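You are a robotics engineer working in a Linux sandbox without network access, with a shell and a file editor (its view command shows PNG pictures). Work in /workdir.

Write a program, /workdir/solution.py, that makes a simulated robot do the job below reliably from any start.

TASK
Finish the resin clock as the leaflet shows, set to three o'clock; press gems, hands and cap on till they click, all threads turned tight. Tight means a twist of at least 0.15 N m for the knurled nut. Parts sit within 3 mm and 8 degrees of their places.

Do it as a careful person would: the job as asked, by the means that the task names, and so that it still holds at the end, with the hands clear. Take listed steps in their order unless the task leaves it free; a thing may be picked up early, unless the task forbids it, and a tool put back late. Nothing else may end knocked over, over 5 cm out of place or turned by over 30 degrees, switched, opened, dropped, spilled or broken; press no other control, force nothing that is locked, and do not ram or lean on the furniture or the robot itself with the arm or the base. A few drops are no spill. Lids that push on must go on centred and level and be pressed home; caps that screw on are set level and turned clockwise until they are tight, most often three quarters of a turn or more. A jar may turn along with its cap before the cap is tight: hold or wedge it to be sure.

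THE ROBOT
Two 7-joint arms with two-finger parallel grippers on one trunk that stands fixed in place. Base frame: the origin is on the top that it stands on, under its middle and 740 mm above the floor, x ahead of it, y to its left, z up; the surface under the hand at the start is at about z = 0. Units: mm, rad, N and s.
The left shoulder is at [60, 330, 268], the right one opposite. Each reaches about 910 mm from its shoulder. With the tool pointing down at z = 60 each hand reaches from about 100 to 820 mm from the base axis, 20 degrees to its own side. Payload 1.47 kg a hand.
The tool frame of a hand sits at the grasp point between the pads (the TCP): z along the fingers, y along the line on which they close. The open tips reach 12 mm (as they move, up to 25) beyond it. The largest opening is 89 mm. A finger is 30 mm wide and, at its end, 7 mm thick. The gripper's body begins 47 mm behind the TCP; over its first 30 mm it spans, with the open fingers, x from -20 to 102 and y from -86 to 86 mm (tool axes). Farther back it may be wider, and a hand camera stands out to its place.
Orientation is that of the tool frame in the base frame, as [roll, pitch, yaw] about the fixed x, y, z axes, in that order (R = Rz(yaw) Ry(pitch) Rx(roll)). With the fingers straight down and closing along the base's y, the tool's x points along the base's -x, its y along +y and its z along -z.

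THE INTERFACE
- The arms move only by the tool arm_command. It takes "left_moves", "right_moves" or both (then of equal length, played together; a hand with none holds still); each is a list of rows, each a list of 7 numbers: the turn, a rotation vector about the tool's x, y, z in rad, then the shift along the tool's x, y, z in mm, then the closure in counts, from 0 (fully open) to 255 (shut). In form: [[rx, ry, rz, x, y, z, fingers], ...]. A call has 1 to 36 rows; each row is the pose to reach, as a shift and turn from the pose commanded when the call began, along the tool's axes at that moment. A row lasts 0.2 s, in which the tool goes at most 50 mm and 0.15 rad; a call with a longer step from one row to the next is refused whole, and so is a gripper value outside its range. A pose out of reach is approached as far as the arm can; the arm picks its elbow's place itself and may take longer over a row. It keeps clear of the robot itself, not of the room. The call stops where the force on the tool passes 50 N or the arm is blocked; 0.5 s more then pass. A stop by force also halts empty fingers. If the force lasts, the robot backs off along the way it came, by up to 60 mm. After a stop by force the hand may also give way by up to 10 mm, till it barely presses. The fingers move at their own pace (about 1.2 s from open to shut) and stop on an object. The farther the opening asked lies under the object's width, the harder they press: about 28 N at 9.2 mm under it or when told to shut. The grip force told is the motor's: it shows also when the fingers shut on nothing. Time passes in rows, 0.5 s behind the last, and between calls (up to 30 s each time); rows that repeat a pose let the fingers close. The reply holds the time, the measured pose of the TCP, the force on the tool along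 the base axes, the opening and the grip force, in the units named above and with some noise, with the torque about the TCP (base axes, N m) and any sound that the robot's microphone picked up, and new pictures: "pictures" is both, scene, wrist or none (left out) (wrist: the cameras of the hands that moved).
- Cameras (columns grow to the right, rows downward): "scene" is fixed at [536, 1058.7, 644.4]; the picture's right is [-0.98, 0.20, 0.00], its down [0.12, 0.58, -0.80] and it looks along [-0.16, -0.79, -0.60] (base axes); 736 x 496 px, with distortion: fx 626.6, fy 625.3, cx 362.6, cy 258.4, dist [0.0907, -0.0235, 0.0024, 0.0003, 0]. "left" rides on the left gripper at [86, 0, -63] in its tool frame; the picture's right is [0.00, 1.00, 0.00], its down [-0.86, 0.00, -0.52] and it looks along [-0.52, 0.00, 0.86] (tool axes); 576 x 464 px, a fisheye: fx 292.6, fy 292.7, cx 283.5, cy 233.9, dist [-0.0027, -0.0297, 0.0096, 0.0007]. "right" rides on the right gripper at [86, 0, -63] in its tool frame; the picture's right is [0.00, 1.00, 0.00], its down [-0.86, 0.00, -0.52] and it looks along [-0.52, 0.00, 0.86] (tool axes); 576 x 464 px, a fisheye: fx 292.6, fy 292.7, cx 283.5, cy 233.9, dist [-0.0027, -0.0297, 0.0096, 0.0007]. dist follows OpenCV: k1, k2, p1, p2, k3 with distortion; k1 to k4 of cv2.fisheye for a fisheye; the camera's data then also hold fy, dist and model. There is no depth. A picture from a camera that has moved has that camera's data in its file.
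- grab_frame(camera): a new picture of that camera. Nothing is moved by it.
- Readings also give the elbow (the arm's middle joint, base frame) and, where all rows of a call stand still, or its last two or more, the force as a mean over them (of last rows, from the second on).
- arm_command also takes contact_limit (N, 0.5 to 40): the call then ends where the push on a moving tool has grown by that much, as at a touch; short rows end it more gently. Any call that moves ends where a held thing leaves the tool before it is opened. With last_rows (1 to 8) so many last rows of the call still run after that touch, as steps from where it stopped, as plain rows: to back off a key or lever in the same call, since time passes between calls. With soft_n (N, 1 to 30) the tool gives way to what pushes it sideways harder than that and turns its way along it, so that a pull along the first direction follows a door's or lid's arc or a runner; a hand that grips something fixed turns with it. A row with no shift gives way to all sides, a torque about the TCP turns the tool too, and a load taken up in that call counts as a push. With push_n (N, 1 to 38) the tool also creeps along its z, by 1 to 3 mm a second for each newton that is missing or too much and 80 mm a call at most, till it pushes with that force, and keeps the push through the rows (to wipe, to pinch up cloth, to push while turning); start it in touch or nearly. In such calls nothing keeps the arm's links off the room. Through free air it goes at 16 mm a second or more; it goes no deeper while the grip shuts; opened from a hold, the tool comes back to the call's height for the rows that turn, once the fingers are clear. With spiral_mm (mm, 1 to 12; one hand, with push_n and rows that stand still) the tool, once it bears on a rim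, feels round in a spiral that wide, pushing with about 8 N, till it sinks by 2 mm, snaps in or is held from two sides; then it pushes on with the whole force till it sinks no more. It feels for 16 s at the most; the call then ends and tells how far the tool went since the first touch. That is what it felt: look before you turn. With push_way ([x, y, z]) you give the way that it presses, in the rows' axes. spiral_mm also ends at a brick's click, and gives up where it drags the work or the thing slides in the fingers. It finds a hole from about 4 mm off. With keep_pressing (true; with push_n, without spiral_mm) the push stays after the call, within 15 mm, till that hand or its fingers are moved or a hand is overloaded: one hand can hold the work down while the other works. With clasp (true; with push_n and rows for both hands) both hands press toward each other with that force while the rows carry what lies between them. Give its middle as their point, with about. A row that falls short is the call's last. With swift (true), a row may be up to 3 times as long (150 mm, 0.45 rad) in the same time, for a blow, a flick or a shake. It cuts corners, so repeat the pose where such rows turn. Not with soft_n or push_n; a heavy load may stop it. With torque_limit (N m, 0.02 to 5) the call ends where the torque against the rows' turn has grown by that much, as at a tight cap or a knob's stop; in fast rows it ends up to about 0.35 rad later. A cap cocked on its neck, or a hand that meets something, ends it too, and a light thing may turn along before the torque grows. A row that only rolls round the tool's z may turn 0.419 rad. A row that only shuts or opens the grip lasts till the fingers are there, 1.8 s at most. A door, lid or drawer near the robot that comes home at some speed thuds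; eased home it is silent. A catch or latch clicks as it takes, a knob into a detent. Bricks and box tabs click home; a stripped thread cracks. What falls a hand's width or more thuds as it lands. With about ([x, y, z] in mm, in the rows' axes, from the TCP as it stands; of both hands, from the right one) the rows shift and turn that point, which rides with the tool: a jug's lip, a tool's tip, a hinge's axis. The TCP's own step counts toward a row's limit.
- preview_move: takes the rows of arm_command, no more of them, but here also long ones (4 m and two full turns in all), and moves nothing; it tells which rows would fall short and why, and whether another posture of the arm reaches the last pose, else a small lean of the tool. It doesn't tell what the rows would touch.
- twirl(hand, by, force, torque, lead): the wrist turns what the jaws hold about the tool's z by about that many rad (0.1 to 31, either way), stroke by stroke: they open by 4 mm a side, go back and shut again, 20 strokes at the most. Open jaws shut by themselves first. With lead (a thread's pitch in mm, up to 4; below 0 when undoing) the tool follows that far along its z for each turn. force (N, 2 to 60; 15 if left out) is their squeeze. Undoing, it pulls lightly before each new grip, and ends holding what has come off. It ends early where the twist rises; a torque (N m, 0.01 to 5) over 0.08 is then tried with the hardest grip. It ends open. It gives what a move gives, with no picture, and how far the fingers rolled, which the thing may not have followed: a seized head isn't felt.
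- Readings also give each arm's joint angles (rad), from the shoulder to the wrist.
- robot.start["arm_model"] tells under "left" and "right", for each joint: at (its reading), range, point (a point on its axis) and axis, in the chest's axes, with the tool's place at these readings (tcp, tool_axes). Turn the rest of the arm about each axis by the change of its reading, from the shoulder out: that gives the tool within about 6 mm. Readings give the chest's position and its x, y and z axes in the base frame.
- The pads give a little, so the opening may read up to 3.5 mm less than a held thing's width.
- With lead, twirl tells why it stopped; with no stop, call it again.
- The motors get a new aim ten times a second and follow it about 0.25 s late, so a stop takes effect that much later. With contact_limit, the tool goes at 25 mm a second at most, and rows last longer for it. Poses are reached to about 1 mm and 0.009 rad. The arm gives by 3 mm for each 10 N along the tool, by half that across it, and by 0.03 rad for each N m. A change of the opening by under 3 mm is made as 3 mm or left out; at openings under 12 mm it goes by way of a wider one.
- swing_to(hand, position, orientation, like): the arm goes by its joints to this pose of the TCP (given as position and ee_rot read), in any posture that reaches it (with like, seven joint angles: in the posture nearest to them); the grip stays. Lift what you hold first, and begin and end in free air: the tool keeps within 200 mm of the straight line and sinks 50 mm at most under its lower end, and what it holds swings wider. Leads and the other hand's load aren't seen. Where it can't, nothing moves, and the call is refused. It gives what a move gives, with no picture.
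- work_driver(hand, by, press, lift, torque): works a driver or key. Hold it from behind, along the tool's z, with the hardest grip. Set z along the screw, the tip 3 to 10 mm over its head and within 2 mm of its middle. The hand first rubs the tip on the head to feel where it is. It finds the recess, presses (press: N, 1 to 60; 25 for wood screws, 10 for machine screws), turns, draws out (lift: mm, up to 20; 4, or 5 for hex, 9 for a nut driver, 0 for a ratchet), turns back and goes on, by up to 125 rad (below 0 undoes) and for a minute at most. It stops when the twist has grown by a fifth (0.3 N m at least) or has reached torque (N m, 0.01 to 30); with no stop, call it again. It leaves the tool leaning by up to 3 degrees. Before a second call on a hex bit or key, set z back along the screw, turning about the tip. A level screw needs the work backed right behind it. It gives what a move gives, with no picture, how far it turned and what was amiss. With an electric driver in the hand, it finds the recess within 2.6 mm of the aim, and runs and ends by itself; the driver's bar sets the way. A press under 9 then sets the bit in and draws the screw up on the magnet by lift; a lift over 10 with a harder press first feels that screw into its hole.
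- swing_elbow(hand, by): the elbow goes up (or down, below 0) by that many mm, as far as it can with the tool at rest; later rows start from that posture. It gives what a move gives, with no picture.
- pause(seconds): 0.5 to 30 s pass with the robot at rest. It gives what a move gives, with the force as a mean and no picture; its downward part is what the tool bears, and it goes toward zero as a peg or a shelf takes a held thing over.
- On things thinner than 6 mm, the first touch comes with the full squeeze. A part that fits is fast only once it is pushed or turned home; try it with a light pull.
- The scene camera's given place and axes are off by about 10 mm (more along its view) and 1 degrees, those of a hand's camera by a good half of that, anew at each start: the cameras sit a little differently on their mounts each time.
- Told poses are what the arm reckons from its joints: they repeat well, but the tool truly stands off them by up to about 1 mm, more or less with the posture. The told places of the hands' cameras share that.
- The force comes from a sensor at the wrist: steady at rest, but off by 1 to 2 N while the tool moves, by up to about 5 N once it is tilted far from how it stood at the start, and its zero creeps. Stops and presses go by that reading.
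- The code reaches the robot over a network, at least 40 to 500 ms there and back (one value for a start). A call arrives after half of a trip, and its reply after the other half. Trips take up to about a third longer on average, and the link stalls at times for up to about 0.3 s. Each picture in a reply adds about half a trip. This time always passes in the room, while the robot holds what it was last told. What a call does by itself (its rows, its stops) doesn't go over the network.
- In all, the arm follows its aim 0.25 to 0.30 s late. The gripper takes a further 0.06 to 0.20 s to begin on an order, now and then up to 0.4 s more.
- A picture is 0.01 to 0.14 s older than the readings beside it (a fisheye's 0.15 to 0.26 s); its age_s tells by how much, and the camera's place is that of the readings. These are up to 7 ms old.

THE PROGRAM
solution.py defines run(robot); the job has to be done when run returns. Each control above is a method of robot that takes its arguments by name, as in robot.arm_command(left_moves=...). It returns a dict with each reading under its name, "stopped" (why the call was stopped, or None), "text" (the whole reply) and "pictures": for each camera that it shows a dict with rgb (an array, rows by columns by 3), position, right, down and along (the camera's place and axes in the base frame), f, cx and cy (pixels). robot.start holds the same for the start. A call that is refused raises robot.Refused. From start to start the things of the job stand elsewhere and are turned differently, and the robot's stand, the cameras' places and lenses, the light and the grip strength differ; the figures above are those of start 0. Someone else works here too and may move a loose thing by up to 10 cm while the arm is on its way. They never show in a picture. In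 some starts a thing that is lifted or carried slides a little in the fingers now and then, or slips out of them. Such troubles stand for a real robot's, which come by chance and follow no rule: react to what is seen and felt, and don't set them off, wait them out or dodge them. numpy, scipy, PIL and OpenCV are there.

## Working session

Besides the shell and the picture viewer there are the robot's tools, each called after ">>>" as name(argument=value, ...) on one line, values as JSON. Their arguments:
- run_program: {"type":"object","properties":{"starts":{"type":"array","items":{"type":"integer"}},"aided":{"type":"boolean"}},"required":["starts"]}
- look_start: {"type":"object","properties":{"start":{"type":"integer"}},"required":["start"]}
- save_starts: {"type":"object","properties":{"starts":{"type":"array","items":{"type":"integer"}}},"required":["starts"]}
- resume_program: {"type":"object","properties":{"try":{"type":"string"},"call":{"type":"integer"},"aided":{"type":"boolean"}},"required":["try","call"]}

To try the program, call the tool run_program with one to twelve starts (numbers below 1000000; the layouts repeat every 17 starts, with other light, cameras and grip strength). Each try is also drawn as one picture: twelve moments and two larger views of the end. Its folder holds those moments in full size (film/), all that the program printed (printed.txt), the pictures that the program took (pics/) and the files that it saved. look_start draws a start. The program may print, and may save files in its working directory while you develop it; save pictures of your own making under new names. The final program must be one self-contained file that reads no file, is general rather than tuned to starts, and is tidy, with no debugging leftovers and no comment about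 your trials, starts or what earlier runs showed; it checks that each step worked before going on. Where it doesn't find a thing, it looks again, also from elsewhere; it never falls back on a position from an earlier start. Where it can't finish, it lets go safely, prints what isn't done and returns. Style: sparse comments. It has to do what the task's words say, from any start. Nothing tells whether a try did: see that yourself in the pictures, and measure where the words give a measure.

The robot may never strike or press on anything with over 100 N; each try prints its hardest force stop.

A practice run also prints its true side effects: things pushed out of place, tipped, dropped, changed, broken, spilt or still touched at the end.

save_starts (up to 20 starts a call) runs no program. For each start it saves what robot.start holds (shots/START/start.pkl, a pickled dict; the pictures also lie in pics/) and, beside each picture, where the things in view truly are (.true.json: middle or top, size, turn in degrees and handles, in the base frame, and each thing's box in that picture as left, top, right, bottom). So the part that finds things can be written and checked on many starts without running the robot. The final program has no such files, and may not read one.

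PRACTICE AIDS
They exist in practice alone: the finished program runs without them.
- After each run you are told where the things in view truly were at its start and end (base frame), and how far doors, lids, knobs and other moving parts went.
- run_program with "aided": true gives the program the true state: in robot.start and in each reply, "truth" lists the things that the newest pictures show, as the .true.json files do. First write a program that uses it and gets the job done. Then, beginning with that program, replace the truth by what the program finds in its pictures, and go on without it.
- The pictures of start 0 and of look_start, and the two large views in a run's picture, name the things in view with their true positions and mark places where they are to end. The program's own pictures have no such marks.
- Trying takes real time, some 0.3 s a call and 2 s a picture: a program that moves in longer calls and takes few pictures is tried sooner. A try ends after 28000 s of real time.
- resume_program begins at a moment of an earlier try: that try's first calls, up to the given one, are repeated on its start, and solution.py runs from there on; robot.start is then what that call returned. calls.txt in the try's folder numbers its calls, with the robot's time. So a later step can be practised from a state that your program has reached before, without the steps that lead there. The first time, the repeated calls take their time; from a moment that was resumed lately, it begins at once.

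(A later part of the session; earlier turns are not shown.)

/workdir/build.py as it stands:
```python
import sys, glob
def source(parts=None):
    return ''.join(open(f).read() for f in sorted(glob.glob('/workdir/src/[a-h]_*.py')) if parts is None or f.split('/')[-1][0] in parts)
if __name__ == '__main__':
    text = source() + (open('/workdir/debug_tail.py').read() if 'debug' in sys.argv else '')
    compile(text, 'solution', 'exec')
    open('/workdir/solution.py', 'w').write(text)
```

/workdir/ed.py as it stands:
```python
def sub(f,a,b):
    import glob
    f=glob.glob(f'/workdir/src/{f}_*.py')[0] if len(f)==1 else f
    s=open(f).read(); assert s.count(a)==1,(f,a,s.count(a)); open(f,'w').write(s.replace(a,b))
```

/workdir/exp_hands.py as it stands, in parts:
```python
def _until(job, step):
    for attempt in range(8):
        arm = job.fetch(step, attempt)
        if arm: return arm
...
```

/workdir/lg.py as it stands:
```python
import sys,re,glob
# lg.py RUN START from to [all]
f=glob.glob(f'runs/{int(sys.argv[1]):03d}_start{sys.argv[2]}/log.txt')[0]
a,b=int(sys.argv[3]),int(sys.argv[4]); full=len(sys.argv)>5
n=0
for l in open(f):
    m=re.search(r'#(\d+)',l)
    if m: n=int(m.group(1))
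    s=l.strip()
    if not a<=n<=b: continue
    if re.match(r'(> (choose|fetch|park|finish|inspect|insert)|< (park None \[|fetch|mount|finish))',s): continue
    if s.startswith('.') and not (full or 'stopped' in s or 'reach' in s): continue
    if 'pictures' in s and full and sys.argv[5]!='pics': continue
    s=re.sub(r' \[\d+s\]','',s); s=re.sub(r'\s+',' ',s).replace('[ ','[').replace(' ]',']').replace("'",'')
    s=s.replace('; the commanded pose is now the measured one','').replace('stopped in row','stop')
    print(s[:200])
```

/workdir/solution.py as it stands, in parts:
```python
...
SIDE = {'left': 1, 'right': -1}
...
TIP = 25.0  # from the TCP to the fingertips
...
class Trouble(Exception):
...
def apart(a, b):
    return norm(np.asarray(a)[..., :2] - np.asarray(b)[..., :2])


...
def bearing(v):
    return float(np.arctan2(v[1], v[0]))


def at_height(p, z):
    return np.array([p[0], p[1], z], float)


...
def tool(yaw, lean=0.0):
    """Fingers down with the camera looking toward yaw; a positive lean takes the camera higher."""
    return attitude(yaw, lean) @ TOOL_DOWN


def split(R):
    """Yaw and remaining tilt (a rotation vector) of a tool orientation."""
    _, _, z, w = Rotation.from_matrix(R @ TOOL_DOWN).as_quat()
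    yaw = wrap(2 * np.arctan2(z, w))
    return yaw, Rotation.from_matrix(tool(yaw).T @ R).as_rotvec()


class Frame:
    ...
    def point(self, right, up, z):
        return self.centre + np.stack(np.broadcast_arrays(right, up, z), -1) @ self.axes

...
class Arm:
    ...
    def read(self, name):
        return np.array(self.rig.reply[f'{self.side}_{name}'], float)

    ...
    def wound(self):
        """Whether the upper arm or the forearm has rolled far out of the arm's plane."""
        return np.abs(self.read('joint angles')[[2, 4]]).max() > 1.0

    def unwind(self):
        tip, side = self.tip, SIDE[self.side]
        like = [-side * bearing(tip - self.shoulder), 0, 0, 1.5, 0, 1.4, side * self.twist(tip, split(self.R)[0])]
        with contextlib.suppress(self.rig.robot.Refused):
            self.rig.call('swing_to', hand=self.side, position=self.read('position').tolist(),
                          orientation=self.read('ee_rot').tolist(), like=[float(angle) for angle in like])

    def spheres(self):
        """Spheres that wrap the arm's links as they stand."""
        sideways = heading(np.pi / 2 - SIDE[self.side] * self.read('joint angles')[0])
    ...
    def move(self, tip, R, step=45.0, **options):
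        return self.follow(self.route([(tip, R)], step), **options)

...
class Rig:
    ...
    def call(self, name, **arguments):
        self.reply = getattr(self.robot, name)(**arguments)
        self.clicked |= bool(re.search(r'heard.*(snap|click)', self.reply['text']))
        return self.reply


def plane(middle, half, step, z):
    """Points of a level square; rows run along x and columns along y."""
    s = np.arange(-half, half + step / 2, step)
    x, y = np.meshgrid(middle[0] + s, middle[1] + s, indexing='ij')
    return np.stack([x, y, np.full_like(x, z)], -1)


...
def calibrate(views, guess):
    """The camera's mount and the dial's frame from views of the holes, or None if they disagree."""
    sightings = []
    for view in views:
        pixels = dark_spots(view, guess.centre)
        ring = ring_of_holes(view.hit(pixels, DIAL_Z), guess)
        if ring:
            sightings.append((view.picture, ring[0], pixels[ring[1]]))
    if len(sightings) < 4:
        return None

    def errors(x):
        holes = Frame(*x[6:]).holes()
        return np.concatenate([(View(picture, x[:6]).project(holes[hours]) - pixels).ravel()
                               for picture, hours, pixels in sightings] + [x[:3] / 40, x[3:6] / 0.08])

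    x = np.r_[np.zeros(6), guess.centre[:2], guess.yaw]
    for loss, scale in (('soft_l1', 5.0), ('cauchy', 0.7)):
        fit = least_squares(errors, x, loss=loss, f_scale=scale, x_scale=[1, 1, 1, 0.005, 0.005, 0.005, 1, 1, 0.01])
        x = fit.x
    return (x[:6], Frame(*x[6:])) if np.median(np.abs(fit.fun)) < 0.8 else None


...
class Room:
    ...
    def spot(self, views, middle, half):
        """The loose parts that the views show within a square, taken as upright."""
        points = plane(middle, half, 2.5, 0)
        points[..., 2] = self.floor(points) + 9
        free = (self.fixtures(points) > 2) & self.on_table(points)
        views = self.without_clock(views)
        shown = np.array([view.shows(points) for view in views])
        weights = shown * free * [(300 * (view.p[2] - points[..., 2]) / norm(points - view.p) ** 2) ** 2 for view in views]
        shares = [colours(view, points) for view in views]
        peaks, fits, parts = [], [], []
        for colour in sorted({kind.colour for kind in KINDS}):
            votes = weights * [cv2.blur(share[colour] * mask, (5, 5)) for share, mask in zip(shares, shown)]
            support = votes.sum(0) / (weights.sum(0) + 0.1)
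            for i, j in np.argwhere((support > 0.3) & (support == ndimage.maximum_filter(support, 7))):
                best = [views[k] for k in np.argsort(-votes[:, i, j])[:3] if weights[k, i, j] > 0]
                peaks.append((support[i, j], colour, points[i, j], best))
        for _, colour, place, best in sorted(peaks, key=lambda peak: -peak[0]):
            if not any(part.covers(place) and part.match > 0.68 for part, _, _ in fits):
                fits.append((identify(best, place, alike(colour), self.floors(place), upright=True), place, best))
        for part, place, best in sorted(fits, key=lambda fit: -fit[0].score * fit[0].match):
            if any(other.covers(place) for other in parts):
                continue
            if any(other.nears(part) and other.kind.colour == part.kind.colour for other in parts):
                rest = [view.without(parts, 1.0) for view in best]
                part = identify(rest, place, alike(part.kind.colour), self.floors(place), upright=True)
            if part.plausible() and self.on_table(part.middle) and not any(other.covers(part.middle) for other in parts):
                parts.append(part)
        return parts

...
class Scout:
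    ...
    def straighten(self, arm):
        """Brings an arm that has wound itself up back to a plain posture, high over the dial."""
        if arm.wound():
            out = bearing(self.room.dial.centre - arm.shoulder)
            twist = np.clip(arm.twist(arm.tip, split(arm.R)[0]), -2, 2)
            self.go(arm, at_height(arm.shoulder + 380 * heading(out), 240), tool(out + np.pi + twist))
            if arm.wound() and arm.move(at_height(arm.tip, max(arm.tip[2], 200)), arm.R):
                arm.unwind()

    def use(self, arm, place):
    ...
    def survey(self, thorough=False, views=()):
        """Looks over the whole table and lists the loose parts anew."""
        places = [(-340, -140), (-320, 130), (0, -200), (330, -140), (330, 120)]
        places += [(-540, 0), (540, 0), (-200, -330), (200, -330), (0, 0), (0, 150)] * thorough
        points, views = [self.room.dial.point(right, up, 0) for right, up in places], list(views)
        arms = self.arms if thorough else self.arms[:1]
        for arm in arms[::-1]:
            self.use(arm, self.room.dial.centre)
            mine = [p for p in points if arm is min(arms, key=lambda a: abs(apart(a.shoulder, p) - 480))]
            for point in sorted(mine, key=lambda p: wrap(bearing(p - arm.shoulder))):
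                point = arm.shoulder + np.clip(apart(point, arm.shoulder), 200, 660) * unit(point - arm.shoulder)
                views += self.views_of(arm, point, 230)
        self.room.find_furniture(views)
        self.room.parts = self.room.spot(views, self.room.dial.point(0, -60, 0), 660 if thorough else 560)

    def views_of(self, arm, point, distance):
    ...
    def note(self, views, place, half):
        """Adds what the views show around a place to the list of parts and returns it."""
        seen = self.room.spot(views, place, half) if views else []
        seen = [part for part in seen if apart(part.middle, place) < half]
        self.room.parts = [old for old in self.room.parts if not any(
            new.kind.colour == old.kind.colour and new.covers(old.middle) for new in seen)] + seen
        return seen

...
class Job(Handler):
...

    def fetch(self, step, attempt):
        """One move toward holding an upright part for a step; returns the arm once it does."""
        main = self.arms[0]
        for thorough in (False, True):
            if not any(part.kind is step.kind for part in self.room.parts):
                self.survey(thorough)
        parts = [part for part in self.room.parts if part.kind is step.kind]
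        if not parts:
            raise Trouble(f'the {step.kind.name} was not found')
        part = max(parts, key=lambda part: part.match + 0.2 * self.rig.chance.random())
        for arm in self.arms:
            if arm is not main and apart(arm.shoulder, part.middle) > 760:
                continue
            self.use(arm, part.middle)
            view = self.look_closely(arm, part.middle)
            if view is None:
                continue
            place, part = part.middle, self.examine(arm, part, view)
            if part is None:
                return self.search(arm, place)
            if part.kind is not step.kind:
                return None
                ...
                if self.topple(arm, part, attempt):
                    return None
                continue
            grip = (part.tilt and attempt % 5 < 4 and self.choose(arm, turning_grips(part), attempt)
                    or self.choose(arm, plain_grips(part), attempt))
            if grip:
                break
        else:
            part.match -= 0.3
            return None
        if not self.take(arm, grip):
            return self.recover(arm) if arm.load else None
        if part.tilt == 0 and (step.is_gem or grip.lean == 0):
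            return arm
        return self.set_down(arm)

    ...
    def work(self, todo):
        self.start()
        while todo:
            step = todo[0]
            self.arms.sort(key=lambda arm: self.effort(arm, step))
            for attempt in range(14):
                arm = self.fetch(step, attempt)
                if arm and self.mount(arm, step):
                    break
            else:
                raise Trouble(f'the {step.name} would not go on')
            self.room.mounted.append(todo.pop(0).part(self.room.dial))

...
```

```bash
cd /workdir && python3 lg.py 28 3 40 400 | grep -v -E "straighten|^> (examine|search|recover|take|set_down)|< (search|recover|take True)" | cut -c1-190 | head -120
```

```text
< survey None
<rosette [452.7 -453.9 4.] yaw 37 tilt 0 fl 0 m 0.77 s 1006 mg inf>
<hour hand [273. -332.6 4.5] yaw 295 tilt 0 fl 0 m 0.80 s 514 mg 63>
<nut [367.9 -486.6 4.5] yaw 0 tilt 0 fl 0 m 0.83 s 481 mg 961>
<minute hand [306.9 -529.4 4.5] yaw 220 tilt 0 fl 0 m 0.71 s 490 mg 385>
<green gem [353.7 -406.2 12.5] yaw 0 tilt 0 fl 0 m 0.88 s 348 mg inf>
<orange gem [485.5 119.9 12.5] yaw 0 tilt 0 fl 0 m 0.77 s 383 mg inf>
<red gem [193.4 -129.8 12.5] yaw 0 tilt 0 fl 0 m 0.83 s 340 mg inf>
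<green gem [451.2 177.8 12.5] yaw 0 tilt 0 fl 0 m 0.85 s 334 mg inf>
<orange gem [531.5 156. 12.5] yaw 0 tilt 0 fl 0 m 0.71 s 388 mg inf>
<purple gem [440.9 125.3 12.5] yaw 0 tilt 0 fl 0 m 0.79 s 338 mg inf>
<red gem [118.4 -107.6 12.5] yaw 0 tilt 0 fl 0 m 0.79 s 330 mg inf>
<purple gem [165.2 10.9 12.5] yaw 0 tilt 0 fl 0 m 0.74 s 309 mg inf>
<black gem [481. 31.6 12.5] yaw 0 tilt 0 fl 0 m 0.83 s 276 mg 975>
<black gem [287.5 266.3 12.5] yaw 0 tilt 0 fl 0 m 0.80 s 237 mg 774>
<black gem [135.5 -159.7 12.5] yaw 0 tilt 0 fl 0 m 0.77 s 232 mg 842>
<black gem [151.9 -48.3 12.5] yaw 0 tilt 0 fl 0 m 0.73 s 209 mg 640>
<cap [327.4 -355.8 6.] yaw 0 tilt 0 fl 0 m 0.68 s 173 mg 730>
=== ROUND 0
< examine <hour hand [272.9 -332.6 4.5] yaw 294 tilt 0 fl 0 m 0.87 s 819 mg 438>
truth [(hour hand, [282.0, -354.0, 5.0], -65.0, 0)]
< choose <grip hour hand yaw 114 lean 0.00 swing 0.00 depth 2.0 tip [272.9 -332.6 2.5] open 28>
< set_down None
< examine <hour hand [396.5 -695.1 4.5] yaw 300 tilt 0 fl 0 m 0.89 s 856 mg 368>
truth [(hour hand, [408.0, -715.0, 5.0], -60.0, 0)]
< choose <grip hour hand yaw 120 lean 1.05 swing 0.00 depth 1.4 tip [400.1 -701.3 14.2] open 28>
. #85 260 r [403.1 -704.2 72.7] F [0. 1.1 -0.1] g 44.8 right hand out of reach, approached as far as the arm can: row 1 (row 1: the arm is stretched; short by 34.0 mm and 0.0 rad)
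after [(hour hand, [406.0, -721.0, 2.0], 122.0, 171)]
=== ROUND 1
< examine <minute hand [307.1 -528.9 4.5] yaw 219 tilt 0 fl 0 m 0.82 s 786 mg 510>
truth [(minute hand, [278.0, -551.0, 5.0], 129.0, 0)]
< choose <grip minute hand yaw 39 lean 0.00 swing 0.00 depth 2.0 tip [307.1 -528.9 2.5] open 28>
< set_down None
< examine <minute hand [45.8 -695.4 4.5] yaw 270 tilt 0 fl 0 m 0.85 s 859 mg 594>
truth [(minute hand, [45.0, -730.0, 5.0], 180.0, 0)]
< choose None
no flip grip
=== ROUND 2
< examine <hour hand [419.6 -741.8 5.8] yaw 302 tilt 171 fl 0 m 0.79 s 922 mg 82>
truth [(hour hand, [406.0, -721.0, 2.0], 122.0, 171)]
! no reach [414. -732.9 11.9] 22: the arm is stretched; short by 44.0 mm and 0.0 rad; another posture of the arm reaches the last pose)
! no reach [414.4 -733.6 11.3] 22: the arm is stretched; short by 44.0 mm and 0.0 rad; another posture of the arm reaches the last pose)
! no reach [414.9 -734.3 10.7] 22: the arm is stretched; short by 44.0 mm and 0.0 rad; no clear posture reaches the last pose from here; it
< choose None
< choose <grip hour hand yaw 122 lean 0.00 swing 0.00 depth 2.0 tip [419.6 -741.8 3.8] open 28>
< set_down None
< examine <hour hand [396.5 -696.8 5.8] yaw 150 tilt 171 fl 0 m 0.80 s 883 mg 53>
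truth [(hour hand, [416.0, -707.0, 2.0], -31.0, 171)]
< choose <grip hour hand yaw 150 lean 1.05 swing -1.74 depth 2.0 tip [403.2 -700.6 15.2] open 28>
> lay_flat #143 r <hour hand [361.2 -695.1 54.5] yaw 330 tilt 71 fl 0 m 0.00 s 0 mg 0>
< lay_flat <hour hand [324.5 -674. 4.5] yaw 330 tilt 0 fl 0 m 0.00 s 0 mg 0>
< set_down None
< examine <hour hand [327.3 -675.5 4.5] yaw 312 tilt 0 fl 0 m 0.91 s 905 mg 354>
truth [(hour hand, [342.0, -693.0, 5.0], -49.0, 0)]
< choose <grip hour hand yaw 132 lean 0.00 swing 0.00 depth 2.0 tip [327.3 -675.5 2.5] open 28>
after [(hour hand, [359.0, -710.0, 2.0], -107.0, 171)]
=== ROUND 3
< examine <minute hand [45.4 -695.7 4.5] yaw 269 tilt 0 fl 0 m 0.82 s 818 mg 237>
truth [(minute hand, [45.0, -730.0, 5.0], 180.0, 0)]
< choose <grip minute hand yaw 89 lean 0.00 swing 0.00 depth 2.0 tip [45.4 -695.7 2.5] open 28>
. #183 521 r [115.5 -695.1 75.2] F [-0.2 0.1 -0.8] g 16.0 q [-2.1 -0.4 0.8 3. 3.1 0.6 -1.2] right hand out of reach, approached as far as the arm can: row 1 (row 1: the arm would meet the ro
. #185 524 r [116.1 -695.2 72.2] F [-0.4 0. -0.6] g 16.0 q [-2.1 -0.4 0.8 3. 3.1 0.6 -1.2] right hand out of reach, approached as far as the arm can: row 4 (row 4: the arm would meet the rob
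. #187 526 r {contact_limit: 4} [116.1 -695.2 72.1] F [-0.3 0. -0.6] g 16.0 q [-2.1 -0.4 0.8 3. 3.1 0.6 -1.2] right hand out of reach, approached as far as the arm can: row 2 (row 2: the arm
. #189 529 r [116.1 -695.2 72.] F [-0.3 0. -0.5] g 44.8 q [-2.1 -0.4 0.8 3. 3.1 0.6 -1.2] right hand out of reach, approached as far as the arm can: row 1 (row 1: the arm would meet the robo
! no reach [116.6 -695. 210.] 9: joint 5 at its end (1 is at the shoulder); short by 10.0 mm and 0.105 rad; another posture of the arm reac
after [(minute hand, [77.0, -739.0, 2.0], -93.0, 174)]
=== ROUND 4
< examine <hour hand [366.7 -688.1 5.8] yaw 73 tilt 171 fl 0 m 0.85 s 995 mg 219>
truth [(hour hand, [359.0, -710.0, 2.0], -107.0, 171)]
< choose <grip hour hand yaw 253 lean -0.69 swing 1.74 depth 2.0 tip [363.6 -698.2 11.9] open 28>
> lay_flat #213 r <hour hand [361.2 -695.1 54.5] yaw 300 tilt 71 fl 0 m 0.00 s 0 mg 0>
< lay_flat <hour hand [340.1 -658.4 4.5] yaw 300 tilt 0 fl 0 m 0.00 s 0 mg 0>
< set_down None
< examine <hour hand [339.4 -659.2 4.5] yaw 307 tilt 0 fl 0 m 0.89 s 841 mg 421>
truth [(hour hand, [353.0, -678.0, 5.0], -52.0, 0)]
< choose <grip hour hand yaw 127 lean 0.00 swing 0.00 depth 2.0 tip [339.4 -659.2 2.5] open 28>
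< set_down None
< examine <hour hand [361.7 -694.4 4.5] yaw 299 tilt 0 fl 0 m 0.89 s 848 mg 388>
truth [(hour hand, [372.0, -715.0, 5.0], -60.0, 0)]
< choose <grip hour hand yaw 119 lean 1.05 swing 0.00 depth 1.4 tip [365.2 -700.6 14.2] open 28>
. #251 691 r [378.2 -722.9 105.5] F [-0.5 0.3 -1.1] g 44.8 right hand out of reach, approached as far as the arm can: row 1 (row 1: the arm is stretched; short by 30.0 mm and 0.0 rad)
after [(hour hand, [390.0, -693.0, 5.0], 175.0, 0)]
=== ROUND 5
< examine <minute hand [113.4 -742.5 5.4] yaw 357 tilt 174 fl 0 m 0.82 s 1058 mg 347>
truth [(minute hand, [77.0, -739.0, 2.0], -93.0, 174)]
< choose <grip minute hand yaw 177 lean -0.69 swing 1.74 depth 2.0 tip [102.9 -741.9 11.5] open 28>
> lay_flat #272 r <minute hand [466.2 -590.1 78.2] yaw 330 tilt 74 fl 0 m 0.00 s 0 mg 0>
< lay_flat <minute hand [411.7 -559.1 4.5] yaw 330 tilt 0 fl 0 m 0.00 s 0 mg 0>
< set_down None
< examine <minute hand [410.5 -560.6 4.5] yaw 335 tilt 0 fl 0 m 0.85 s 906 mg 305>
truth [(minute hand, [442.0, -576.0, 5.0], -115.0, 0)]
< choose <grip minute hand yaw 155 lean 0.00 swing 0.00 depth 2.0 tip [410.5 -560.6 2.5] open 28>
. #292 811 r {contact_limit: 4} [115.5 -696.3 42.7] F [-0.5 -0.2 -0.9] g 16.0 q [-0.4 -1.3 -2. 3. -3.1 0.8 3.1] right hand out of reach, approached as far as the arm can: row 8 (row 8: joint
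. #294 814 r [111.6 -666.1 63.] F [-0.5 -0.2 -1.] g 44.8 q [-0.7 -1.3 -2. 3.1 -3. 0.7 2.9] right hand out of reach, approached as far as the arm can: row 1 (row 1: the arm would meet the rob
. #295 815 r [111.8 -666.3 96.2] F [-0.4 -0.4 -0.9] g 44.8 q [-0.8 -1.2 -1.7 3.2 -2.8 0.6 2.9] right hand out of reach, approached as far as the arm can: row 1 (row 1: the arm would meet the
! no reach [111.8 -666.3 210.] 1: the arm would meet the robots body; short by 13.0 mm and 0.0 rad; another posture of the arm reaches the
! no reach [173.9 -666.3 200.6] 1: the arm would meet the robots body; short by 13.0 mm and 0.0 rad; another posture of the arm reaches the
! no reach [49.8 -666.3 200.6] 1: the arm would meet the robots body; short by 13.0 mm and 0.0 rad; another posture of the arm reaches the
! no reach [155.7 -622.4 200.6] 1: the arm would meet the robots body; short by 13.0 mm and 0.0 rad; another posture of the arm reaches the
! no reach [67.9 -710.2 200.6] 1: the arm would meet the robots body; short by 13.0 mm and 0.0 rad; another posture of the arm reaches the
! no reach [67.9 -622.4 200.6] 1: the arm would meet the robots body; short by 13.0 mm and 0.0 rad; another posture of the arm reaches the
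! no reach [111.8 -604.2 200.6] 1: the arm would meet the robots body; short by 13.0 mm and 0.0 rad; another posture of the arm reaches the
! no reach [111.8 -728.4 200.6] 1: the arm would meet the robots body; short by 13.0 mm and 0.0 rad; another posture of the arm reaches the
! no reach [155.7 -710.2 200.6] 1: the arm would meet the robots body; short by 13.0 mm and 0.0 rad; another posture of the arm reaches the
! no reach [111.8 -666.3 210.] 1: the arm would meet the robots body; short by 13.0 mm and 0.0 rad; another posture of the arm reaches the
! no reach [135.6 -609. 200.6] 1: the arm would meet the robots body; short by 16.0 mm and 0.105 rad; another posture of the arm reaches th
! no reach [189.4 -743.9 179.] 1: the arm would meet the robots body; short by 13.0 mm and 0.0 rad; another posture of the arm reaches the
! no reach [169.2 -690. 200.6] 1: the arm would meet the robots body; short by 13.0 mm and 0.0 rad; another posture of the arm reaches the
! no reach [54.5 -642.6 200.6] 1: the arm would meet the robots body; short by 13.0 mm and 0.0 rad; another posture of the arm reaches the
! no reach [111.8 -666.3 210.] 1: the arm would meet the robots body; short by 13.0 mm and 0.0 rad; another posture of the arm reaches the
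! no reach [173.9 -666.3 200.6] 1: the arm would meet the robots body; short by 13.0 mm and 0.0 rad; another posture of the arm reaches the
! no reach [49.8 -666.3 200.6] 1: the arm would meet the robots body; short by 13.0 mm and 0.0 rad; another posture of the arm reaches the
! no reach [155.7 -622.4 200.6] 1: the arm would meet the robots body; short by 13.0 mm and 0.0 rad; another posture of the arm reaches the
! no reach [67.9 -710.2 200.6] 1: the arm would meet the robots body; short by 13.0 mm and 0.0 rad; another posture of the arm reaches the
! no reach [67.9 -622.4 200.6] 1: the arm would meet the robots body; short by 13.0 mm and 0.0 rad; another posture of the arm reaches the
! no reach [111.8 -604.2 200.6] 1: the arm would meet the robots body; short by 13.0 mm and 0.0 rad; another posture of the arm reaches the
! no reach [111.8 -728.4 200.6] 1: the arm would meet the robots body; short by 13.0 mm and 0.0 rad; another posture of the arm reaches the
! no reach [155.7 -710.2 200.6] 1: the arm would meet the robots body; short by 13.0 mm and 0.0 rad; another posture of the arm reaches the
! no reach [111.8 -666.3 210.] 1: the arm would meet the robots body; short by 13.0 mm and 0.0 rad; another posture of the arm reaches the
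! no reach [135.6 -609. 200.6] 1: the arm would meet the robots body; short by 16.0 mm and 0.105 rad; another posture of the arm reaches thTraceback (most recent call last):
  File "/workdir/lg.py", line 16, in <module>
    print(s[:200])
    ~~~~~^^^^^^^^^
BrokenPipeError: [Errno 32] Broken pipe
```

```bash
cd /workdir && python3 lg.py 28 9 60 400 2>/dev/null | grep -v -E "straighten|^> (examine|search|recover|take|set_down)|< (search|recover|take True)|no reach|^<[a-z]" | cut -c1-150 | head -75
```

```text
< examine <hour hand [295.6 -562.8 4.5] yaw 76 tilt 0 fl 0 m 0.87 s 795 mg 218>
truth [(hour hand, [302.0, -539.0, 5.0], 76.0, 0)]
< choose <grip hour hand yaw 256 lean 0.00 swing 0.00 depth 2.0 tip [295.6 -562.8 2.5] open 28>
< set_down None
< examine <hour hand [410.5 -674.1 4.5] yaw 300 tilt 0 fl 0 m 0.86 s 817 mg 507>
truth [(hour hand, [422.0, -695.0, 5.0], -60.0, 0)]
< choose <grip hour hand yaw 120 lean 1.05 swing 0.00 depth 1.4 tip [414.1 -680.4 14.2] open 28>
. #90 269 r [420. -691.6 82.1] F [0.7 0.6 0.7] g 44.8 right hand out of reach, approached as far as the arm can: row 1 (row 1: the arm is stretched; s
. #91 270 r [418.3 -689.2 112.2] F [0.7 0.4 0.9] g 44.8 right hand out of reach, approached as far as the arm can: row 1 (row 1: the arm is stretched;
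after [(hour hand, [406.0, -737.0, 2.0], 116.0, 171)]
=== ROUND 1
< examine <minute hand [599.9 -304.4 4.5] yaw 199 tilt 0 fl 0 m 0.85 s 776 mg 466>
truth [(minute hand, [566.0, -317.0, 5.0], 109.0, 0)]
< choose <grip minute hand yaw 34 lean 0.00 swing 0.00 depth 2.0 tip [599.9 -304.4 2.5] open 28>
< set_down None
< examine <minute hand [305. -569.3 4.5] yaw 314 tilt 0 fl 0 m 0.84 s 867 mg 504>
truth [(minute hand, [331.0, -595.0, 5.0], -135.0, 0)]
< choose None
no flip grip
=== ROUND 2
< examine <hour hand [417.4 -758.6 5.8] yaw 296 tilt 171 fl 0 m 0.77 s 928 mg 84>
truth [(hour hand, [406.0, -737.0, 2.0], 116.0, 171)]
< choose None
< choose <grip hour hand yaw 116 lean 0.00 swing 0.00 depth 2.0 tip [417.4 -758.6 3.8] open 28>
< set_down None
< examine <hour hand [515.3 -779.5 5.8] yaw 119 tilt 171 fl 0 m 0.78 s 902 mg 74>
truth [(hour hand, [526.0, -800.0, 2.0], -60.0, 171)]
< choose <grip hour hand yaw 119 lean 1.05 swing -1.74 depth 2.0 tip [519.1 -786.2 15.2] open 28>
> lay_flat #149 r <hour hand [444.5 -639. 54.5] yaw 300 tilt 71 fl 0 m 0.00 s 0 mg 0>
< lay_flat <hour hand [423.2 -602.4 4.5] yaw 300 tilt 0 fl 0 m 0.00 s 0 mg 0>
< set_down None
< examine <hour hand [418.8 -602.2 4.5] yaw 306 tilt 0 fl 0 m 0.86 s 779 mg 358>
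truth [(hour hand, [433.0, -621.0, 5.0], -53.0, 0)]
< choose <grip hour hand yaw 126 lean 0.00 swing 0.00 depth 2.0 tip [418.8 -602.2 2.5] open 28>
after [(hour hand, [510.0, -788.0, 5.0], -140.0, 0)]
=== ROUND 3
< examine <minute hand [306.2 -568.7 4.5] yaw 313 tilt 0 fl 0 m 0.82 s 794 mg 320>
truth [(minute hand, [331.0, -595.0, 5.0], -135.0, 0)]
< choose <grip minute hand yaw 133 lean 0.00 swing 0.00 depth 2.0 tip [306.2 -568.7 2.5] open 28>
after [(minute hand, [390.0, -703.0, 5.0], 145.0, 0)]
=== ROUND 4
< examine <hour hand [528.6 -772.7 4.5] yaw 220 tilt 0 fl 0 m 0.84 s 738 mg 368>
truth [(hour hand, [510.0, -788.0, 5.0], -140.0, 0)]
< choose <grip hour hand yaw 40 lean 0.00 swing 0.00 depth 2.0 tip [528.6 -772.7 2.5] open 28>
< set_down None
< examine <hour hand [374.9 -534.8 4.5] yaw 331 tilt 0 fl 0 m 0.88 s 815 mg 517>
truth [(hour hand, [396.0, -546.0, 5.0], -30.0, 0)]
< choose None
no flip grip
=== ROUND 5
< examine <minute hand [410.3 -674.7 4.5] yaw 234 tilt 0 fl 0 m 0.83 s 803 mg 519>
truth [(minute hand, [390.0, -703.0, 5.0], 145.0, 0)]
< choose <grip minute hand yaw 54 lean 0.00 swing 0.00 depth 2.0 tip [410.3 -674.7 2.5] open 28>
after [(minute hand, [426.0, -731.0, 5.0], 132.0, 0)]
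=== ROUND 6
< examine <hour hand [375.4 -533.6 4.5] yaw 329 tilt 0 fl 0 m 0.86 s 767 mg 238>
truth [(hour hand, [396.0, -546.0, 5.0], -30.0, 0)]
< choose <grip hour hand yaw 149 lean 0.00 swing 0.00 depth 2.0 tip [375.4 -533.6 2.5] open 28>
< set_down None
=== ROUND 7
< examine None
< examine <minute hand [463.8 -783.1 4.5] yaw 229 tilt 0 fl 0 m 0.83 s 868 mg 866>
truth [(minute hand, [441.0, -810.0, 5.0], 140.0, 0)]
< choose <grip minute hand yaw 49 lean 0.00 swing 0.00 depth 2.0 tip [463.8 -783.1 2.5] open 28>
< set_down None
```

```bash
cd /workdir && python3 - <<'E'
from ed import sub
sub('a','''    def unwind(self):
        tip, side = self.tip, SIDE[self.side]
        like = [-side * bearing(tip - self.shoulder), 0, 0, 1.5, 0, 1.4, side * self.twist(tip, split(self.R)[0])]
        with contextlib.suppress(self.rig.robot.Refused):
            self.rig.call('swing_to', hand=self.side, position=self.read('position').tolist(),
                          orientation=self.read('ee_rot').tolist(), like=[float(angle) for angle in like])
''','''    def unwind(self):
        """Goes by the joints to a plain posture with the fingers down, high over where they are."""
        side, out = SIDE[self.side], bearing(self.tip - self.shoulder)
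        twist = np.clip(self.twist(self.tip, split(self.R)[0]), -2.5, 2.5)
        with contextlib.suppress(self.rig.robot.Refused):
            self.rig.call('swing_to', hand=self.side, position=at_height(self.tip, max(self.tip[2], 200) + TIP).tolist(),
                          orientation=Rotation.from_matrix(tool(out + np.pi + twist)).as_euler('xyz').tolist(),
                          like=[-side * out, 0.0, 0.0, 1.5, 0.0, 1.4, float(side * twist)])
''')
sub('e','''            if arm.wound() and arm.move(at_height(arm.tip, max(arm.tip[2], 200)), arm.R):
                arm.unwind()
''','''            if arm.wound():
                arm.move(at_height(arm.tip, max(arm.tip[2], 200)), arm.R)
                arm.unwind()
''')
sub('e','''        self.room.parts = self.room.spot(views, self.room.dial.point(0, -60, 0), 660 if thorough else 560)
''','''        self.room.parts = self.room.spot(views, self.room.dial.point(0, -60, 0), 660 if thorough else 560)
''')
sub('e','''self.room.spot(views, place, half) if views else []
        seen = [part for part in seen if apart(part.middle, place) < half]''','''[part for part in self.room.spot(views, place, half) if apart(part.middle, place) < half]''')
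sub('d','''        points = plane(middle, half, 2.5, 0)
''','''        if not views:
            return []
        points = plane(middle, half, 2.5, 0)
''')
sub('g','''    def fetch(self, step, attempt):
        """One move toward holding an upright part for a step; returns the arm once it does."""
        main = self.arms[0]
        for thorough in (False, True):
            if not any(part.kind is step.kind for part in self.room.parts):
                self.survey(thorough)
        parts = [part for part in self.room.parts if part.kind is step.kind]
        if not parts:
            raise Trouble(f'the {step.kind.name} was not found')
        part = max(parts, key=lambda part: part.match + 0.2 * self.rig.chance.random())
        for arm in self.arms:
            if arm is not main and apart(arm.shoulder, part.middle) > 760:
                continue
''','''    def candidate(self, kind, tried):
        """The likeliest part of a kind; places that were tried before count against it."""
        for thorough, overdue in ((False, 6), (True, 10)):
            if len(tried) == overdue or not any(part.kind is kind for part in self.room.parts):
                self.survey(thorough)
        parts = [part for part in self.room.parts if part.kind is kind]
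        if not parts:
            raise Trouble(f'the {kind.name} was not found')
        return max(parts, key=lambda part: part.match - 0.15 * sum(apart(place, part.middle) < 20 for place in tried))

    def fetch(self, step, part, attempt):
        """One move toward holding a part upright for a step; returns the arm once it does."""
        for arm in self.arms:
            if arm is not self.arms[0] and apart(arm.shoulder, part.middle) > 760:
                continue
''')
sub('g','''        else:
            part.match -= 0.3
            return None
''','''        else:
            return None
''')
sub('g','''            step = todo[0]
''','''            step, tried = todo[0], []
''')
sub('g','''                arm = self.fetch(step, attempt)
''','''                part = self.candidate(step.kind, tried)
                tried.append(part.middle)
                arm = self.fetch(step, part, attempt)
''')
sub('exp_hands.py','''    for attempt in range(8):
        arm = job.fetch(step, attempt)''','''    for attempt in range(8):
        arm = job.fetch(step, job.candidate(step.kind, []), attempt)''')
E
python3 build.py debug && python3 -m pyflakes solution.py 2>&1 | head
```

```text
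python3.13: No module named pyflakes
```

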